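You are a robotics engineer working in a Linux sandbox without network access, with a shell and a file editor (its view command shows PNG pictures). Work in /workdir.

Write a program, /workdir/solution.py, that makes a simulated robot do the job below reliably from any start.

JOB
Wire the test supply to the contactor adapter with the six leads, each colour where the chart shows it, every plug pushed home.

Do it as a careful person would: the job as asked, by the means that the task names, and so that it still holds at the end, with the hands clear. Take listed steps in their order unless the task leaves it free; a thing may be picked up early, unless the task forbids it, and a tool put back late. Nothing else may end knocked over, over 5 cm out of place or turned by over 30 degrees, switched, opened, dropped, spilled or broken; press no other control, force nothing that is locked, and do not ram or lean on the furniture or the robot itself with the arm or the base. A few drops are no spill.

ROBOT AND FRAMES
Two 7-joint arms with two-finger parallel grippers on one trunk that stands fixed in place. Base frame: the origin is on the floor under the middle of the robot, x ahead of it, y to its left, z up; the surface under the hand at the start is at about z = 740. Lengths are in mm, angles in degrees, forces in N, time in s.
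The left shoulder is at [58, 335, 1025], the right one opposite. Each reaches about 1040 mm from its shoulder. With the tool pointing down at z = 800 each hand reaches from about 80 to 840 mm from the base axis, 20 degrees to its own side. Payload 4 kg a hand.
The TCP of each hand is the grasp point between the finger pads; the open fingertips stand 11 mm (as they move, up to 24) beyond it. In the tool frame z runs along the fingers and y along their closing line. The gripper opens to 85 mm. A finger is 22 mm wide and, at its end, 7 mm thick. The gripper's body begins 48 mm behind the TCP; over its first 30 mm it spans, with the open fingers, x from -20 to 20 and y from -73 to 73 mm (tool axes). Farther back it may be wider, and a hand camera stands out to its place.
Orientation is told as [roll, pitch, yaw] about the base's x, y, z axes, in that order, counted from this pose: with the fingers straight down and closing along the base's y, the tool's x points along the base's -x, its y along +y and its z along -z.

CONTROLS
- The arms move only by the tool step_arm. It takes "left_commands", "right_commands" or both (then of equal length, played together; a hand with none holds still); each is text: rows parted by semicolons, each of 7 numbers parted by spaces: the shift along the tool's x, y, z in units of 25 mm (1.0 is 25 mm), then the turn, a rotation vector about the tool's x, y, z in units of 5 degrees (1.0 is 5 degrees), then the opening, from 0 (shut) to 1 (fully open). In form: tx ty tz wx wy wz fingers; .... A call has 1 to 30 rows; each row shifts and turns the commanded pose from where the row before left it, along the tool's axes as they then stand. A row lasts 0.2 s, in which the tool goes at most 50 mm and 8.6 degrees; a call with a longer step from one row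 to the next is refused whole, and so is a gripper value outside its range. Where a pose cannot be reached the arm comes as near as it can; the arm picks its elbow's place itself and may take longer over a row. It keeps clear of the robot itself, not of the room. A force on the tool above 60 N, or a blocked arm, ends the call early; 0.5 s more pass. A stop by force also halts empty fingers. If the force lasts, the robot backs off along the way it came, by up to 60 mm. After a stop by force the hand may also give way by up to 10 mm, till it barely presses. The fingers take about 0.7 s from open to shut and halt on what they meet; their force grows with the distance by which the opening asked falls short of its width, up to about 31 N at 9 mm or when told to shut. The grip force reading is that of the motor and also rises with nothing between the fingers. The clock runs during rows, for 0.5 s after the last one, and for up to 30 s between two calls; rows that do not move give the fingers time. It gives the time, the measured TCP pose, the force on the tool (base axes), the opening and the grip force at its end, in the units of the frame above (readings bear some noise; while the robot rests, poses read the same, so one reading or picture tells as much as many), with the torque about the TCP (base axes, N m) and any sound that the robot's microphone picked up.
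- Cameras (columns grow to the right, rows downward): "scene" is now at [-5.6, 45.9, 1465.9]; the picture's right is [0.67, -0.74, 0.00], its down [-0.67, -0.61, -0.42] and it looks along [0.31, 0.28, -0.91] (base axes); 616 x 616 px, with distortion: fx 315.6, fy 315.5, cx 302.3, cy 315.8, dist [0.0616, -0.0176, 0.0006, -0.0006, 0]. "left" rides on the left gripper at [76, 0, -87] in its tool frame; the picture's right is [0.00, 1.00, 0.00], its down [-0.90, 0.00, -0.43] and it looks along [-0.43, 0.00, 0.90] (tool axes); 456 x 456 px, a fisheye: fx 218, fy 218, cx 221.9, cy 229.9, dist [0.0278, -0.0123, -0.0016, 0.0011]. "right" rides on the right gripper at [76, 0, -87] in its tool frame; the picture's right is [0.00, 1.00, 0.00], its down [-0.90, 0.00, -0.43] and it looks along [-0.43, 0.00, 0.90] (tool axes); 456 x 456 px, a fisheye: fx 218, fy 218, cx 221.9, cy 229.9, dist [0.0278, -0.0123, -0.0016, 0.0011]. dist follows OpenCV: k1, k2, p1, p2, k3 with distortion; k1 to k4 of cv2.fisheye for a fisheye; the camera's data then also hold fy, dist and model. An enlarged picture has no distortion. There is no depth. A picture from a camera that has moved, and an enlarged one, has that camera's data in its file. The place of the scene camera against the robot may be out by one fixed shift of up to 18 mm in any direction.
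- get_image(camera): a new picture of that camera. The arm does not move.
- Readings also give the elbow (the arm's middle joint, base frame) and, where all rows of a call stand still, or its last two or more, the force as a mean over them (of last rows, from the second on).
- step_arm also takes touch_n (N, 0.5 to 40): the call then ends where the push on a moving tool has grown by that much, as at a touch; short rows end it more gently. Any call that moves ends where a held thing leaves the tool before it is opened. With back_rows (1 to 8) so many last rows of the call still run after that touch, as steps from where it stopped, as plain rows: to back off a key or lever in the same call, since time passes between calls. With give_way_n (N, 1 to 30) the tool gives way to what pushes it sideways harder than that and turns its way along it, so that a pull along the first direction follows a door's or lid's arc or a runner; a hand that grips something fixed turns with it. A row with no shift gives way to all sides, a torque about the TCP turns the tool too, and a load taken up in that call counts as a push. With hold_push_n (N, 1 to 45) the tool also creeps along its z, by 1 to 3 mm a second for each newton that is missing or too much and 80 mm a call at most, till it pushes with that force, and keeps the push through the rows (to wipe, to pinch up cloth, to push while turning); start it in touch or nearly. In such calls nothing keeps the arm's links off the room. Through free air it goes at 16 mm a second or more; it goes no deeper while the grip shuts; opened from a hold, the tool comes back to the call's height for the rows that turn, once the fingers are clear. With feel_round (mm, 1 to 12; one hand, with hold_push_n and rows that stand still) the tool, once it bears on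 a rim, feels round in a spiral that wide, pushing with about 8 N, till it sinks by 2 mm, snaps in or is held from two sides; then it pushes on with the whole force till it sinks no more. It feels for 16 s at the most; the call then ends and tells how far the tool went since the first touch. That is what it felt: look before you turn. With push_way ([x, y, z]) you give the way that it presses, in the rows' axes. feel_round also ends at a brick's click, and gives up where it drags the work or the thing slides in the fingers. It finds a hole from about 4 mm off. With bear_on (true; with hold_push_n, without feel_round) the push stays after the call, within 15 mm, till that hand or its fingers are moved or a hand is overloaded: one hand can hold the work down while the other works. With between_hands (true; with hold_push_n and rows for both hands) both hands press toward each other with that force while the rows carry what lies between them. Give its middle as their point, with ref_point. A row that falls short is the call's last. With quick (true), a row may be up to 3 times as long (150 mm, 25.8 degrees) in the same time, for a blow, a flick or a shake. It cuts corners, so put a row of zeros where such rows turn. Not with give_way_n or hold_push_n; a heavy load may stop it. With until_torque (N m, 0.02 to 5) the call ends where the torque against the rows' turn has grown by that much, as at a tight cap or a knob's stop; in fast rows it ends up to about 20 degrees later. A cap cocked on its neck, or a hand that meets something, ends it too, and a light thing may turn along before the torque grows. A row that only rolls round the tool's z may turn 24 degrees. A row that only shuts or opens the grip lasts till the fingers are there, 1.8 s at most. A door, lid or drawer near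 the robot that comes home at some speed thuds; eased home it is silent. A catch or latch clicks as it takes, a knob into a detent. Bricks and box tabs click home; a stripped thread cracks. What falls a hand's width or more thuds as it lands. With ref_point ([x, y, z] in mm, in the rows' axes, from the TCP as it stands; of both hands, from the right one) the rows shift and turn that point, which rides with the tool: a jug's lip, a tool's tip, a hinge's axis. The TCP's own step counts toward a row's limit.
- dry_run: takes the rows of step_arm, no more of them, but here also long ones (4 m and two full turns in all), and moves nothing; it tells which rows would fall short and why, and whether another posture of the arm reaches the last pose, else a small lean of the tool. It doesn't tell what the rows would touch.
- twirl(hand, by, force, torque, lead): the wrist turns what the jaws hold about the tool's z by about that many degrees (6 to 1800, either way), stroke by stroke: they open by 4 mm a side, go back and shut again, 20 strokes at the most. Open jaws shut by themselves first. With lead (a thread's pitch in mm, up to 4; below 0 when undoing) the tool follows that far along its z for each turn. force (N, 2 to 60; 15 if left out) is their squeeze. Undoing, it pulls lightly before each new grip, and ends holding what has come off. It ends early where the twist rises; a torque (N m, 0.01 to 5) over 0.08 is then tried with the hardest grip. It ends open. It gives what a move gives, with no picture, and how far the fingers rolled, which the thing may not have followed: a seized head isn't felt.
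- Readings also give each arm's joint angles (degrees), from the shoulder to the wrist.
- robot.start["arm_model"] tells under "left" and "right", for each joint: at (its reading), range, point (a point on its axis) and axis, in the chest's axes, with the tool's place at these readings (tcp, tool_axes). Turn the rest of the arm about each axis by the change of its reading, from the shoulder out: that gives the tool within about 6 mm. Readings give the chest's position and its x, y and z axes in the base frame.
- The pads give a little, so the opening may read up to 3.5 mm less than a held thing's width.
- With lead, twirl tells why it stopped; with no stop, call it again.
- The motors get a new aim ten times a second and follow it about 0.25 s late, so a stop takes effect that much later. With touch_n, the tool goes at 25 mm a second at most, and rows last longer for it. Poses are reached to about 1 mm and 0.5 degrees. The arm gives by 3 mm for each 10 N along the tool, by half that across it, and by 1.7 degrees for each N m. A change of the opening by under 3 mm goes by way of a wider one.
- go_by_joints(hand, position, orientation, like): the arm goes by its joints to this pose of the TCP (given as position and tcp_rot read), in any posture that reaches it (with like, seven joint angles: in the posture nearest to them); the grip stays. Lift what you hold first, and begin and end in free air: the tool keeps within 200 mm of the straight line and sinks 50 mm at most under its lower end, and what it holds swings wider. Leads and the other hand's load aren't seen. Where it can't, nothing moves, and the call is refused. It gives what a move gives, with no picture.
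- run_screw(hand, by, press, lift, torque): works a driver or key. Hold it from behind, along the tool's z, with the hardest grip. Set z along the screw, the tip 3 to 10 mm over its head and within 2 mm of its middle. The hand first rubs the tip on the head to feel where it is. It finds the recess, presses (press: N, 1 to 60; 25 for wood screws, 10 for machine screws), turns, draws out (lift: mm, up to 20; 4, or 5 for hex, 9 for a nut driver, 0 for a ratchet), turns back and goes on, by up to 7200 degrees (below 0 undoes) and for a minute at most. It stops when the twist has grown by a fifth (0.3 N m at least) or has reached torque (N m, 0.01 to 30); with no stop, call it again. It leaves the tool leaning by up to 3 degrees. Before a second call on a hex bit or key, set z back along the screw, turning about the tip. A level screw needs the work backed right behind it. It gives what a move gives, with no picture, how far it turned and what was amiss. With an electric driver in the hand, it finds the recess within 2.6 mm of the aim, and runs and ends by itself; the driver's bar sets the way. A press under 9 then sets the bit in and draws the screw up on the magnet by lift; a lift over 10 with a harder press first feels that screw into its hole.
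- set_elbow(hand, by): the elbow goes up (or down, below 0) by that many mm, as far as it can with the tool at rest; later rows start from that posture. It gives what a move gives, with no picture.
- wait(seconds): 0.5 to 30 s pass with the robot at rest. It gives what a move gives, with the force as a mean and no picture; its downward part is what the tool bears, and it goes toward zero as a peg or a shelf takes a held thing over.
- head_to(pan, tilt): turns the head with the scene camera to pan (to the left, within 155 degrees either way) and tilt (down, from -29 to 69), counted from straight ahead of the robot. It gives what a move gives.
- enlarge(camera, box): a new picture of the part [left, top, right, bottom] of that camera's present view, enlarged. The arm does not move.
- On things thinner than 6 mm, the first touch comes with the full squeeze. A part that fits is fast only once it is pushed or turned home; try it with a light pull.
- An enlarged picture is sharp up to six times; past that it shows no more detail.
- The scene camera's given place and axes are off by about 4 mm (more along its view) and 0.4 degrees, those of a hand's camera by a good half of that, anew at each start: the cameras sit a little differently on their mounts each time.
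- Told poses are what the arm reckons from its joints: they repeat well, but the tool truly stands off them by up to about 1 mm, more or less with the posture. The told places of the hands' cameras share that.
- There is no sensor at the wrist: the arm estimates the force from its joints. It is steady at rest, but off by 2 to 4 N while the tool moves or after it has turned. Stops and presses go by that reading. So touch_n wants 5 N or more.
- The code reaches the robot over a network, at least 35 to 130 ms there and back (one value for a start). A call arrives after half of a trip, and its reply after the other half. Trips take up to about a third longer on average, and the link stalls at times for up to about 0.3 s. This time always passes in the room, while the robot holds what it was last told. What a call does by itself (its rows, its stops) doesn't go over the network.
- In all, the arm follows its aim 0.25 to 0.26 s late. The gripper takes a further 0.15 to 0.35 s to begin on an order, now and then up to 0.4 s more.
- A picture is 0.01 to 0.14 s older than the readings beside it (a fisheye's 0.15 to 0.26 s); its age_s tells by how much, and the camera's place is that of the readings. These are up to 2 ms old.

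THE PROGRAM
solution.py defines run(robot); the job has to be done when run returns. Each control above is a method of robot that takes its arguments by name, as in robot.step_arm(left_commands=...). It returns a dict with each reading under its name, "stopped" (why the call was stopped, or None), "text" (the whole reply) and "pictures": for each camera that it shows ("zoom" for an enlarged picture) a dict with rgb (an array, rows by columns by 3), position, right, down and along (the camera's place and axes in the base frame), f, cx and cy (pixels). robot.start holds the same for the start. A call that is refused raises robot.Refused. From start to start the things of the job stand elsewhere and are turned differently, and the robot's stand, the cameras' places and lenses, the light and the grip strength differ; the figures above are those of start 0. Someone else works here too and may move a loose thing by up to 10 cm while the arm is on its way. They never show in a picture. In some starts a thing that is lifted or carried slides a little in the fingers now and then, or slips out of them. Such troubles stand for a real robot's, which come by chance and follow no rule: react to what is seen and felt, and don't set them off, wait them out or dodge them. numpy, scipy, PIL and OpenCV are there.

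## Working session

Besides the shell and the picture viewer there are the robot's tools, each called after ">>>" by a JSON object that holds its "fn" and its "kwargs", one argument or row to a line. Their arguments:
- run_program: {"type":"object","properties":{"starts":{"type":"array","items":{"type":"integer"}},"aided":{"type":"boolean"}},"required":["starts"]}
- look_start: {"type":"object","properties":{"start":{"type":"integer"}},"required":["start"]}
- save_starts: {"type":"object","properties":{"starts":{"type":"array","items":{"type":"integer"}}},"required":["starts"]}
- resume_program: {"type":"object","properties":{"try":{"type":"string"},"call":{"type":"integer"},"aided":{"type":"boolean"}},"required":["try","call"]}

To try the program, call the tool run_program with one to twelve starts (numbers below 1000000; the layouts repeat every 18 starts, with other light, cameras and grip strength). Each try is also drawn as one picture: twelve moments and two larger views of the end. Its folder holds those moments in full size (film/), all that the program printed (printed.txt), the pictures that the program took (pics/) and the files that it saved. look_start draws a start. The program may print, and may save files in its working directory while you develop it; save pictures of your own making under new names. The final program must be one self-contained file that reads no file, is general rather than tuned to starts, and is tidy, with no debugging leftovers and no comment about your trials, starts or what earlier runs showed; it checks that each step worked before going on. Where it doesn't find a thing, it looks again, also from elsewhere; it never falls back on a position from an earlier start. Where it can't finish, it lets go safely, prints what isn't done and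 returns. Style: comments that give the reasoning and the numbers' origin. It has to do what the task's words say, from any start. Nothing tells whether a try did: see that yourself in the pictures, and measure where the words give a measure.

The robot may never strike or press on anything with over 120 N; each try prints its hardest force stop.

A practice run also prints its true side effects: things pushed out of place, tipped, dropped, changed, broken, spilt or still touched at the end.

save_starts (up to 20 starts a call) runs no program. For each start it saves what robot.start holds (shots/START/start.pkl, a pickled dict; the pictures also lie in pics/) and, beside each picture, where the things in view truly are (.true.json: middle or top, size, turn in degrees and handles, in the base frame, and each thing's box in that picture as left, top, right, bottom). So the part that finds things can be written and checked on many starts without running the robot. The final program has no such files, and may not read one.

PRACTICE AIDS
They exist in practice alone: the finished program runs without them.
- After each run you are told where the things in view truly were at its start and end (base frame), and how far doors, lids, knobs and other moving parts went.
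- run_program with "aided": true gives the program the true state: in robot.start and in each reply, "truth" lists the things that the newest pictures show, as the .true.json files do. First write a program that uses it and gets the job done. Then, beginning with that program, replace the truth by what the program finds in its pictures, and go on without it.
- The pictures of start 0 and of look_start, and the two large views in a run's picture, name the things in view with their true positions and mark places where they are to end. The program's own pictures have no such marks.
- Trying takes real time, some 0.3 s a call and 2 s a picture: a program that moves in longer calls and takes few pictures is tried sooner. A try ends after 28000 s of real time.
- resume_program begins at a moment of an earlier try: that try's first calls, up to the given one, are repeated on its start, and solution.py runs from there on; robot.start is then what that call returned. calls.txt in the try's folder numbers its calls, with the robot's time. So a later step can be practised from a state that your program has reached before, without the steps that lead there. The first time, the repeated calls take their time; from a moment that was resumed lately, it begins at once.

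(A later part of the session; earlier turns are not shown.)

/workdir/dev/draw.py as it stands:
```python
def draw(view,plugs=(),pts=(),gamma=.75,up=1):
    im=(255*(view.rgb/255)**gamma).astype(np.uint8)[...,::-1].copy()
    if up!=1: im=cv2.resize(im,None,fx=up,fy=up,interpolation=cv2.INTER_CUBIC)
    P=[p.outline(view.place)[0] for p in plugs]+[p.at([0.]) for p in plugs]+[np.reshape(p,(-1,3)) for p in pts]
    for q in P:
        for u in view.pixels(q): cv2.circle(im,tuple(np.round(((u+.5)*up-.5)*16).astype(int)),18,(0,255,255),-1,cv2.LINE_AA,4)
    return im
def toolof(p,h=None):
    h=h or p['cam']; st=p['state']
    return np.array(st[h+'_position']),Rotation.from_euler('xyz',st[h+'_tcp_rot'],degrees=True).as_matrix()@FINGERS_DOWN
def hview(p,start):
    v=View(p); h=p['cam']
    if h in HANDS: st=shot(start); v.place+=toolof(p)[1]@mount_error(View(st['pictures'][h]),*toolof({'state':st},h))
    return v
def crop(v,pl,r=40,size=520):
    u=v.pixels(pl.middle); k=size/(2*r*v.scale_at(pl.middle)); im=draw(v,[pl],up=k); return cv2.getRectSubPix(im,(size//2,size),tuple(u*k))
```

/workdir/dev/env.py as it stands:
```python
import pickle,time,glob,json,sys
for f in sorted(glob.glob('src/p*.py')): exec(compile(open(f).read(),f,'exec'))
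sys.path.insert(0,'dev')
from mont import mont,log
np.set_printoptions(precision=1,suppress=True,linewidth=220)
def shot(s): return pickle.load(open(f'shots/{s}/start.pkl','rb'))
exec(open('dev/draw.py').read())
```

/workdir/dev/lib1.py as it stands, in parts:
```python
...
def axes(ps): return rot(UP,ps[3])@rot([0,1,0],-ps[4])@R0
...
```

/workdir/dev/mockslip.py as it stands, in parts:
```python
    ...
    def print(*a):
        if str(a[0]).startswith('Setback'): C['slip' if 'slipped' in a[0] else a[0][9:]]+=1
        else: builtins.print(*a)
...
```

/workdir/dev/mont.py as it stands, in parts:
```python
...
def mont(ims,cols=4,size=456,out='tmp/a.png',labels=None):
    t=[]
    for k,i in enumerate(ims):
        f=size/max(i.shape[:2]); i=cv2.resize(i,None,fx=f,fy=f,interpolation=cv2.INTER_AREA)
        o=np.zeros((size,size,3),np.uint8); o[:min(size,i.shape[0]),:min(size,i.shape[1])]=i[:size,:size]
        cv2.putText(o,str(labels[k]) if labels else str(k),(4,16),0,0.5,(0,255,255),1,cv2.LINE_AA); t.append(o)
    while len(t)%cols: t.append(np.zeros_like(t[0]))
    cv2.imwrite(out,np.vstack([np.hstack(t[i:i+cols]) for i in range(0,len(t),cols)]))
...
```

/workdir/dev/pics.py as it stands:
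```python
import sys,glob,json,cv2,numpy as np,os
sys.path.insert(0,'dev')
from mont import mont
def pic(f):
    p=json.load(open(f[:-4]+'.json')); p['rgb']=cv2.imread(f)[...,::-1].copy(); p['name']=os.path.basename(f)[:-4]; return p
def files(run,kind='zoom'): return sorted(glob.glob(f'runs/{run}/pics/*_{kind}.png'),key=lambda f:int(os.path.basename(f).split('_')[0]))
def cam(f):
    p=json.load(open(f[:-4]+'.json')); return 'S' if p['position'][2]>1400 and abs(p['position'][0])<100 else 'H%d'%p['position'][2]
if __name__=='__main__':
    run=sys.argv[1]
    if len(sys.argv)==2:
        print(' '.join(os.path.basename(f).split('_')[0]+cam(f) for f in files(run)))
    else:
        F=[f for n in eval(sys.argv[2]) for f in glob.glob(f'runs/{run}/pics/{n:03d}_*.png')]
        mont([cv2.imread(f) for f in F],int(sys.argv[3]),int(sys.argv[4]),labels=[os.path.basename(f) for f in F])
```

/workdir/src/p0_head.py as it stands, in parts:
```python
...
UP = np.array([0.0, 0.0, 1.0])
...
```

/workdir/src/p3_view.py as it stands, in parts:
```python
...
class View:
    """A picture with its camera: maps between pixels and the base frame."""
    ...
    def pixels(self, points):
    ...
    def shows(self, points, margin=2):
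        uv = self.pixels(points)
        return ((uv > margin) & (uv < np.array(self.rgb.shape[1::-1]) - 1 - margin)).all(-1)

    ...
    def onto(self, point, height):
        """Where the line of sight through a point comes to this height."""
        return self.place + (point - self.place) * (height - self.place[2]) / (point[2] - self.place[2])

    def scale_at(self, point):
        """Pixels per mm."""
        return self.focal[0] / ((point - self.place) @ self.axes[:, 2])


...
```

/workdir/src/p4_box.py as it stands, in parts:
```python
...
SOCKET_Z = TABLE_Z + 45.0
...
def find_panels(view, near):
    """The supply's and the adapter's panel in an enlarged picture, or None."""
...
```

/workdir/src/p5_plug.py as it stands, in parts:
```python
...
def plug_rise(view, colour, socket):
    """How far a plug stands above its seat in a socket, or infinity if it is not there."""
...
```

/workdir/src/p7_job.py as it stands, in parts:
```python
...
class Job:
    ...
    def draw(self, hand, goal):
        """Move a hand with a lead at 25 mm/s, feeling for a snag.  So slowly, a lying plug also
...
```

View /workdir/tmp/ends50.png

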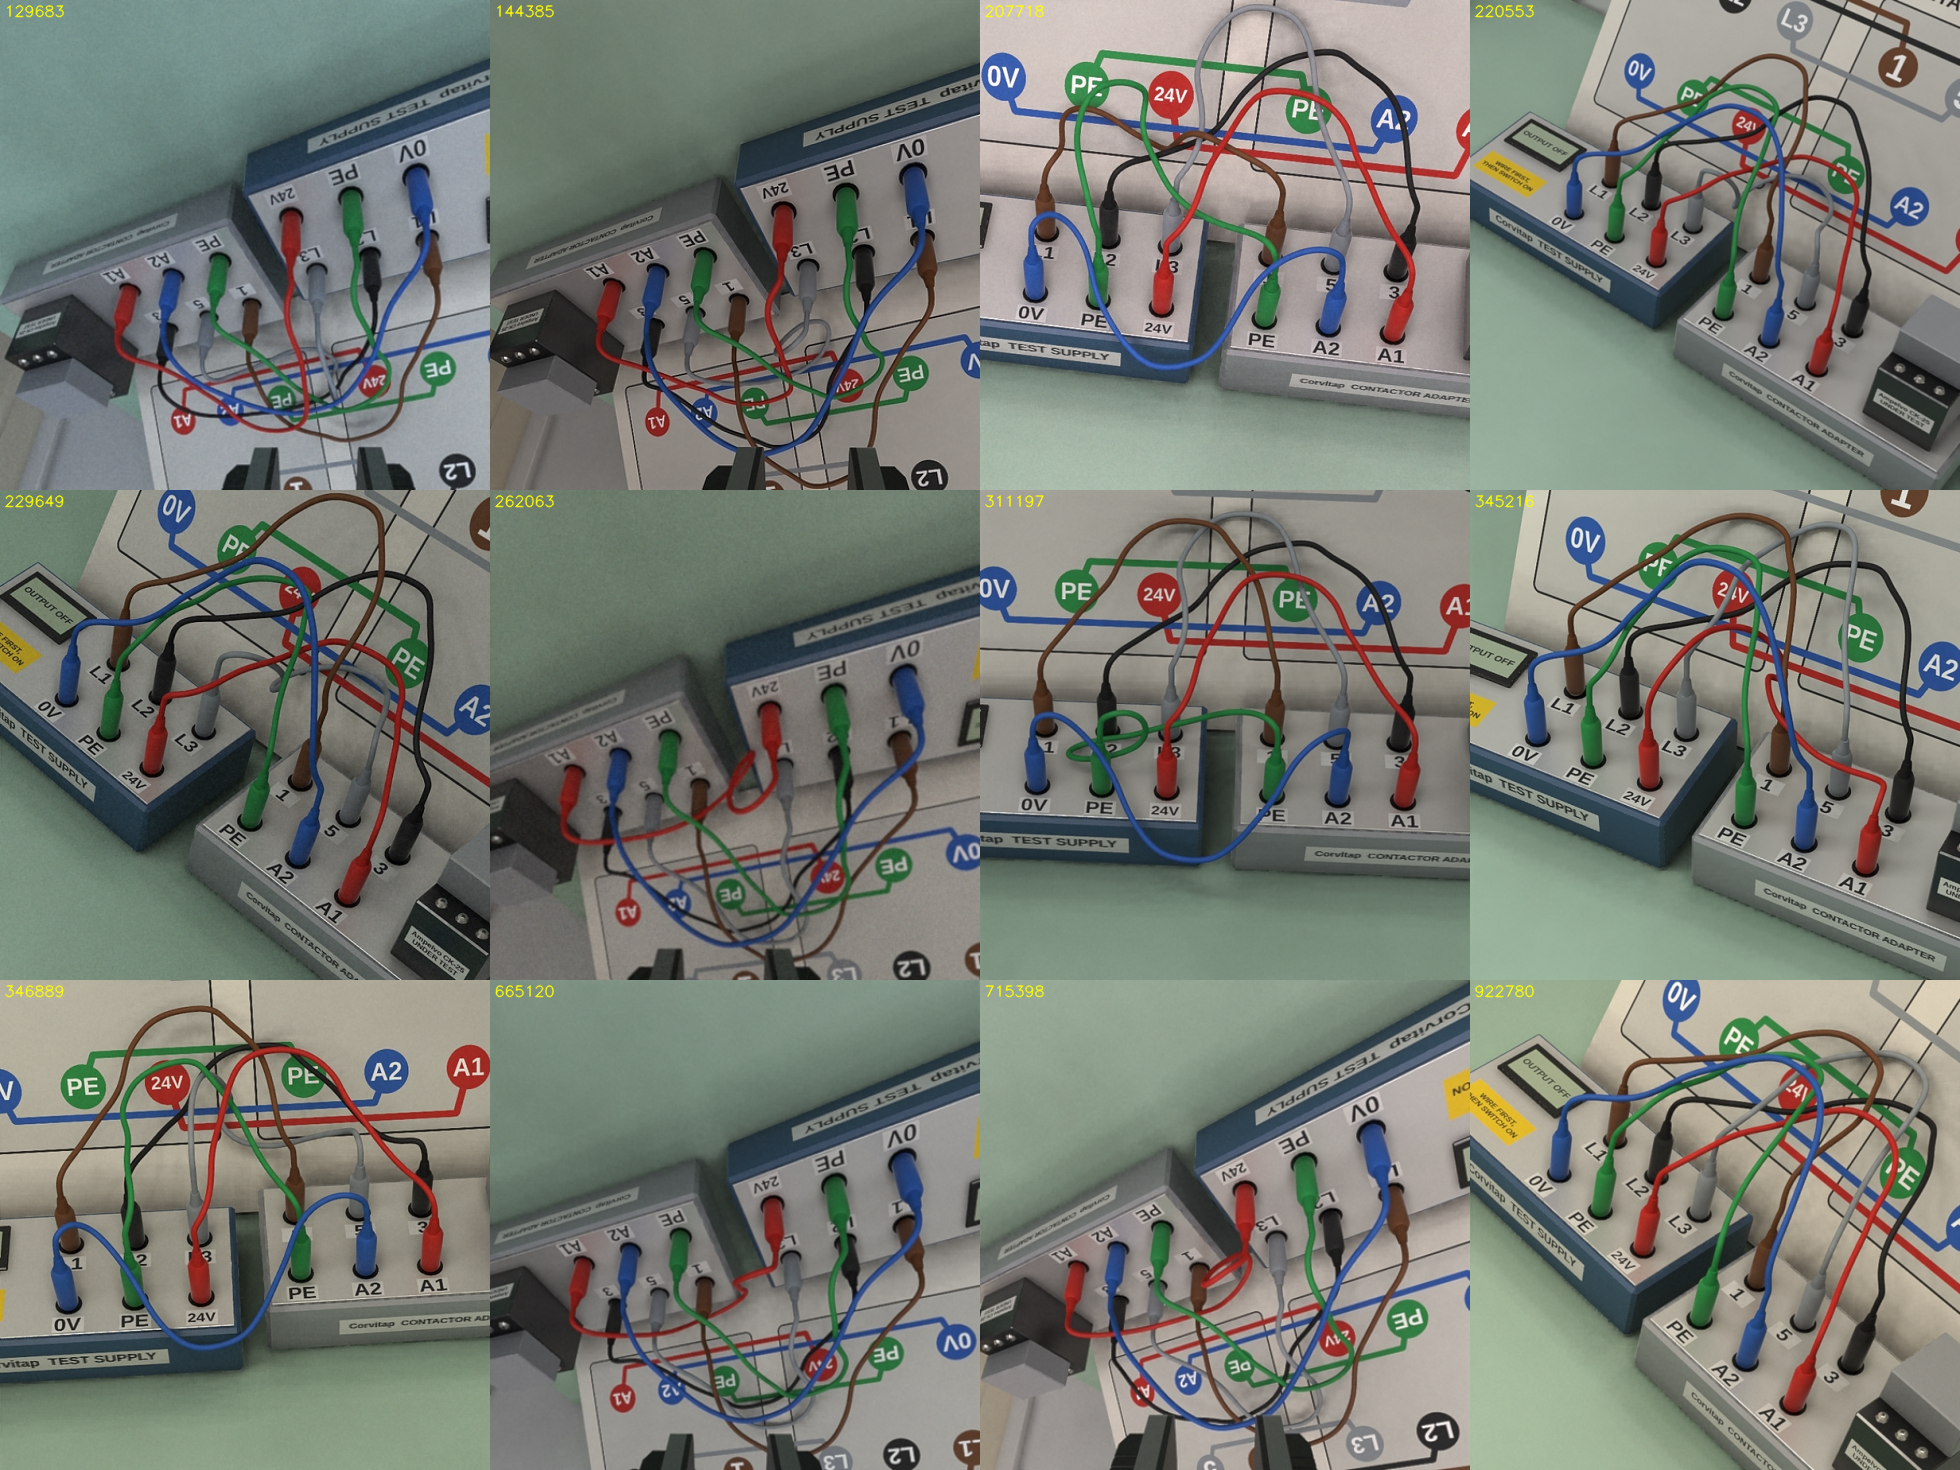

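View /workdir/tmp/black50.png

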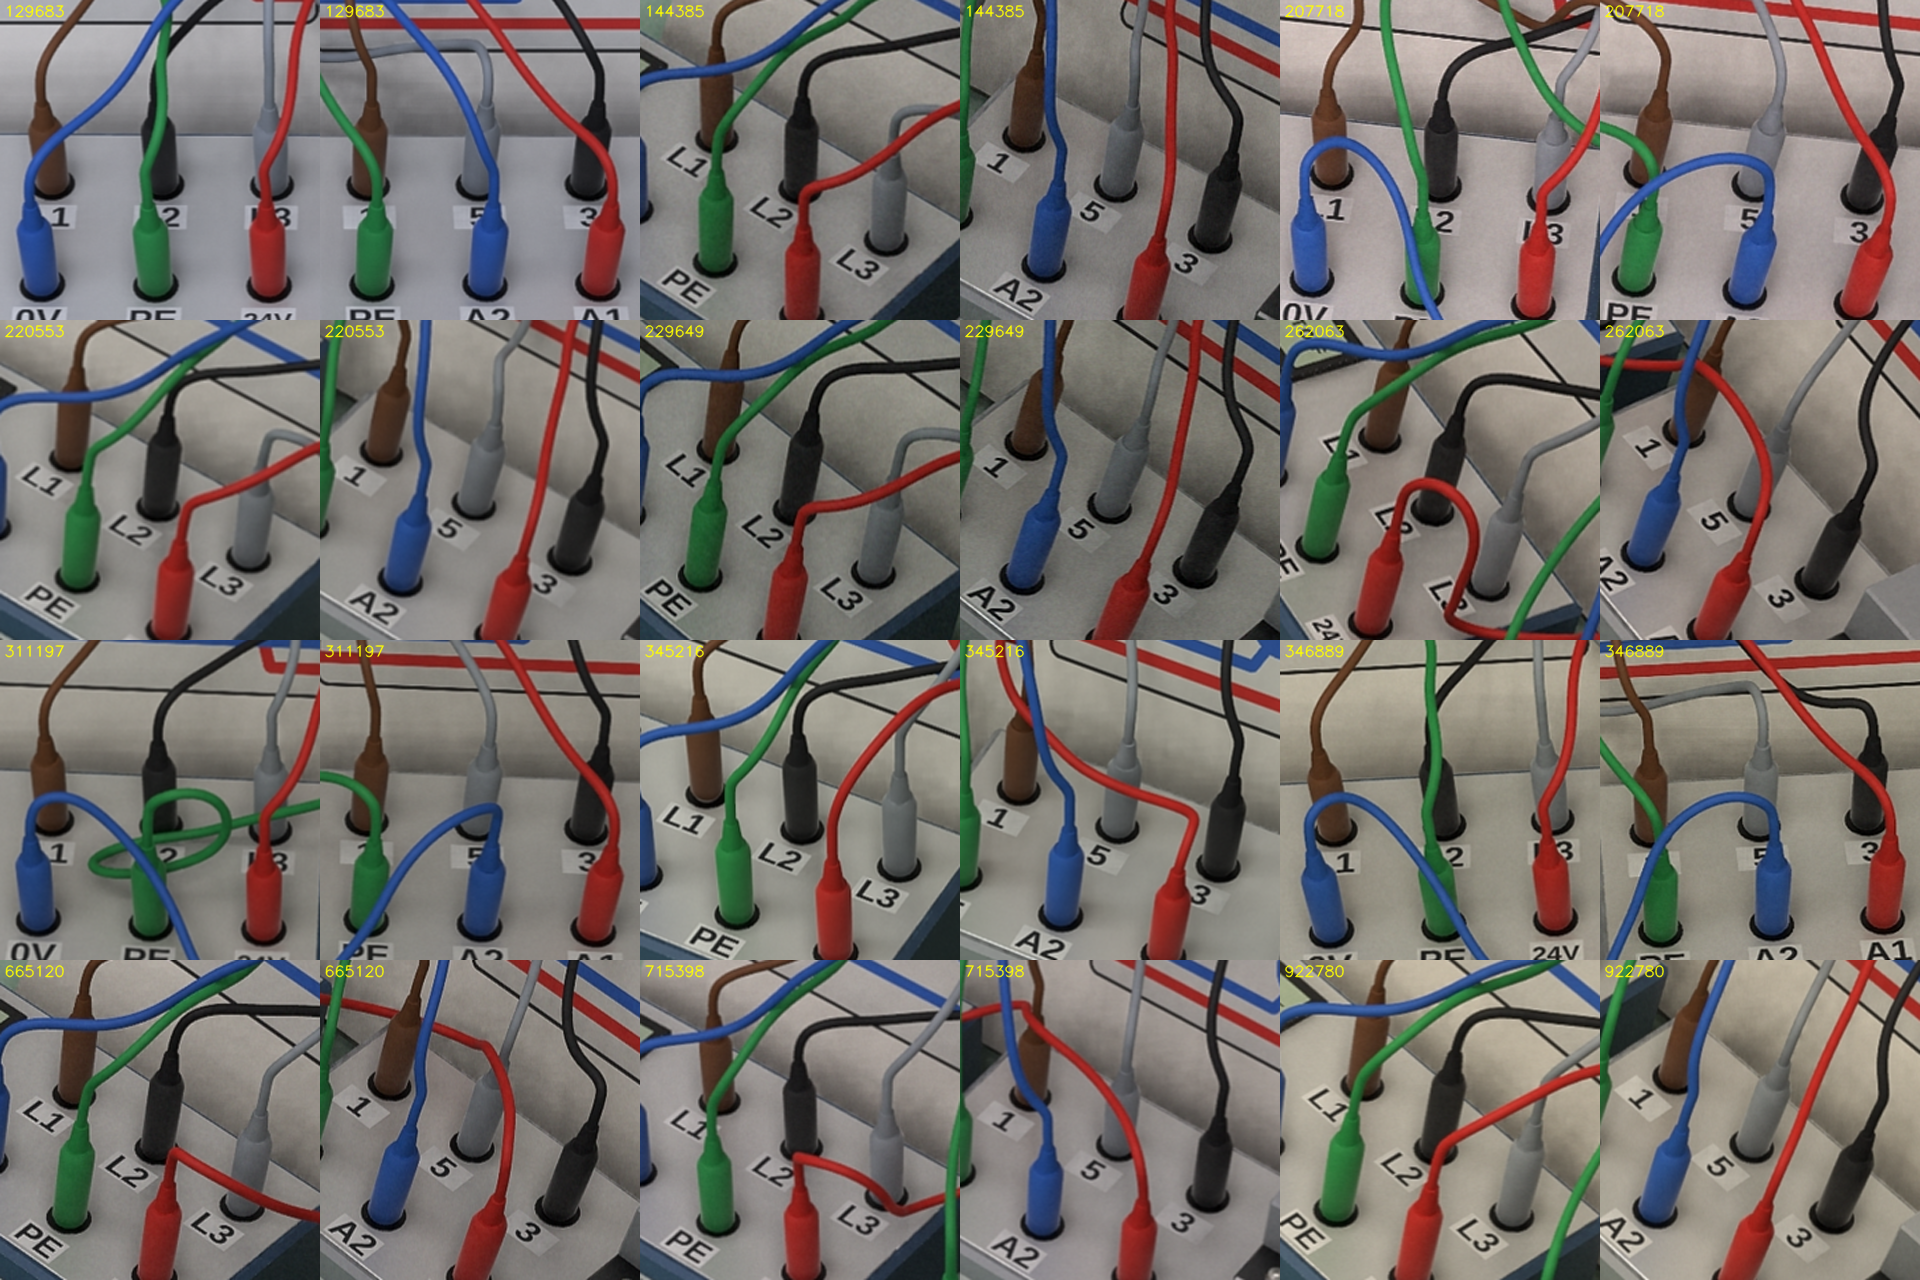

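```bash
cd /workdir && cat > dev/g5.py <<'E'
exec(open('dev/env.py').read())
from pics import pic,files,cam
W=['brown','black','grey','blue','green','red']; ims=[];lab=[]
for r in ('050_start229649','050_start129683','050_start346889'):
    F=[f for f in files(r) if cam(f)=='S']; v0=View(pic(F[0])); ray=v0.axes@np.r_[(np.array(v0.rgb.shape[1::-1])/2-v0.centre)/v0.focal,1]
    p=find_panels(v0,v0.onto(v0.place+100*ray,SOCKET_Z))[0]; print(r,W); keep=[]
    for f in F[3:]:
        v=View(pic(f))
        if not v.shows(p.sockets+45*UP,10).all() or not v.shows(p.sockets,10).all(): continue
        x=np.array([plug_rise(v,c,s) for c,s in zip(W,p.sockets)]); print('  ',f[-12:-9],x); keep.append((v,f))
    if r.endswith('229649'):
        for v,f in (keep[1],keep[2],keep[-3],keep[-1]):
            k=480/(130*v.scale_at(p.middle)); im=draw(v,[],[p.sockets[:3]+34*UP,p.sockets[:3]+44*UP],up=k)
            ims.append(cv2.getRectSubPix(im,(480,480),tuple(k*v.pixels(p.sockets[1]+20*UP)))); lab.append('229649 '+f[-12:-9])
for n in (289,290,293,297,302,304,311,323):
    ims.append(cv2.imread(f'runs/050_start207718/pics/{n}_zoom.png')); lab.append(f'207718 {n}')
mont(ims,4,480,labels=lab)
E
python3 dev/g5.py
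```

```text
050_start229649 ['brown', 'black', 'grey', 'blue', 'green', 'red']
   100 [inf 0.8 inf inf inf inf]
   173 [inf 1.1 0.5 inf inf inf]
   247 [ inf  1.1  0.4  inf  inf -0.2]
   324 [ 1.1  1.2 -2.9  inf  inf -0.4]
   400 [ 1.2  1.   0.2  inf -0.1 -0.4]
   474 [ 0.8  1.3 -3.   0.3 -0.1 -0.4]
   475 [ 0.9  2.8 -3.2 -0.1 -0.5 -0.3]
050_start129683 ['brown', 'black', 'grey', 'blue', 'green', 'red']
   106 [inf 2.1 inf inf inf inf]
   199 [inf 1.7 0.9 inf inf inf]
   274 [2.1 1.9 0.9 inf inf inf]
   349 [  1.8 -12.4   0.8   inf  -0.5   inf]
   425 [  1.9 -12.5   0.8   0.1  -0.5   inf]
   505 [ 1.6  inf  5.2 -0.  -0.6 -0.7]
   506 [ 1.9  inf -0.1 -0.8 -0.7  0.9]
050_start346889 ['brown', 'black', 'grey', 'blue', 'green', 'red']
   105 [inf 0.5 inf inf inf inf]
   200 [ inf  0.6 -0.2  inf  inf  inf]
   274 [ 1.2  0.5 -0.1  inf  inf  inf]
   346 [ 1.   inf -0.1  inf  0.   inf]
   420 [  1.  -14.4  -0.    0.5  11.2   inf]
   491 [ 1.   inf  5.3  0.4  8.9 -0.3]
   492 [  0.3 -11.7  -0.6   1.3   1.7  -1. ]
```

View /workdir/tmp/a.png

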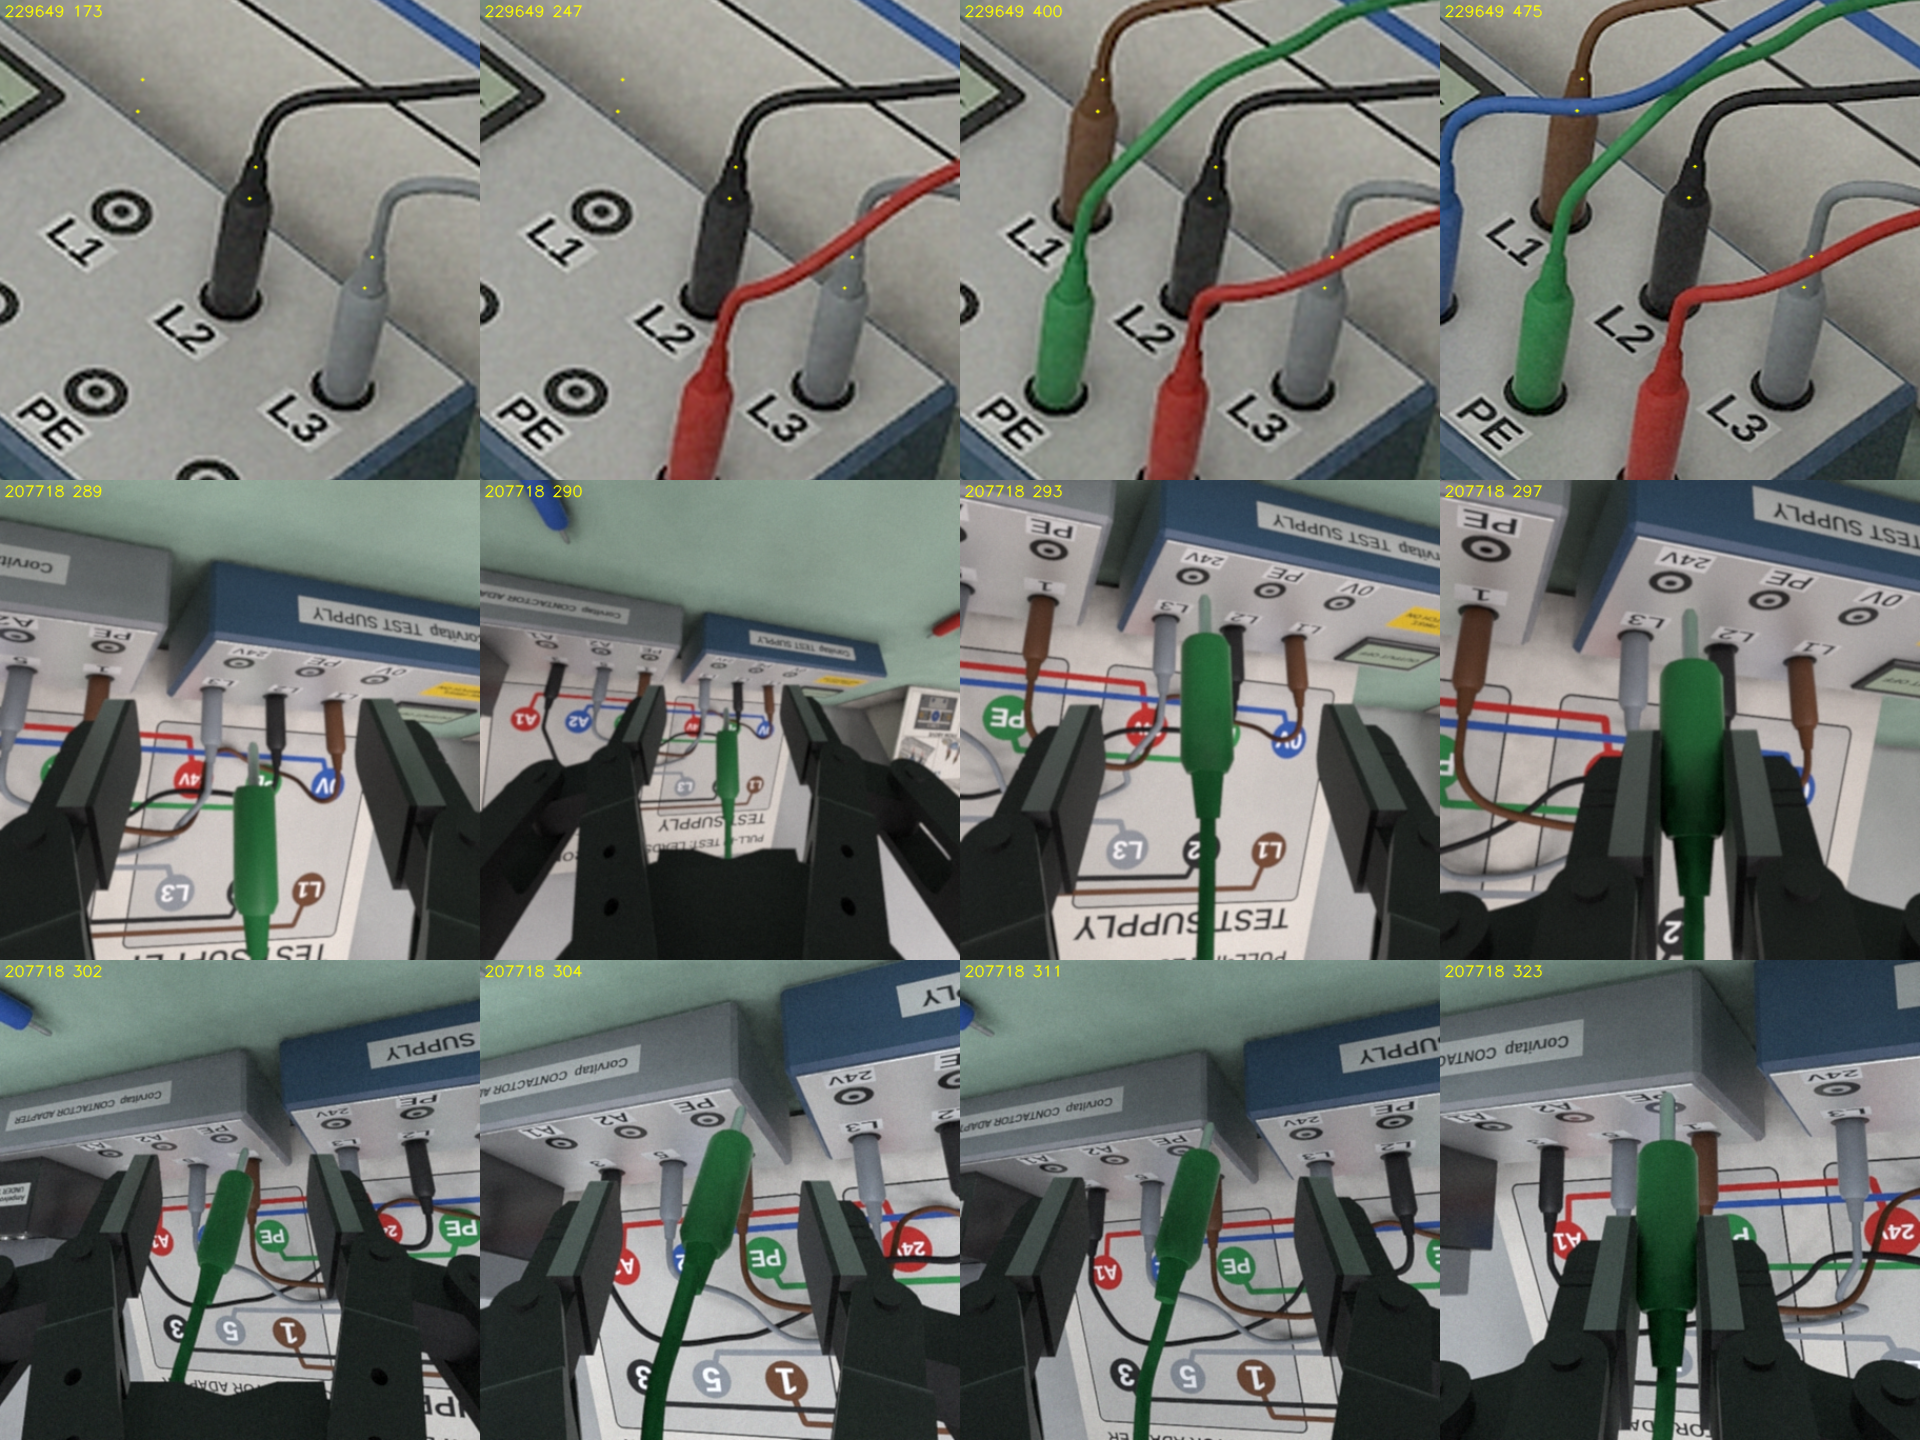

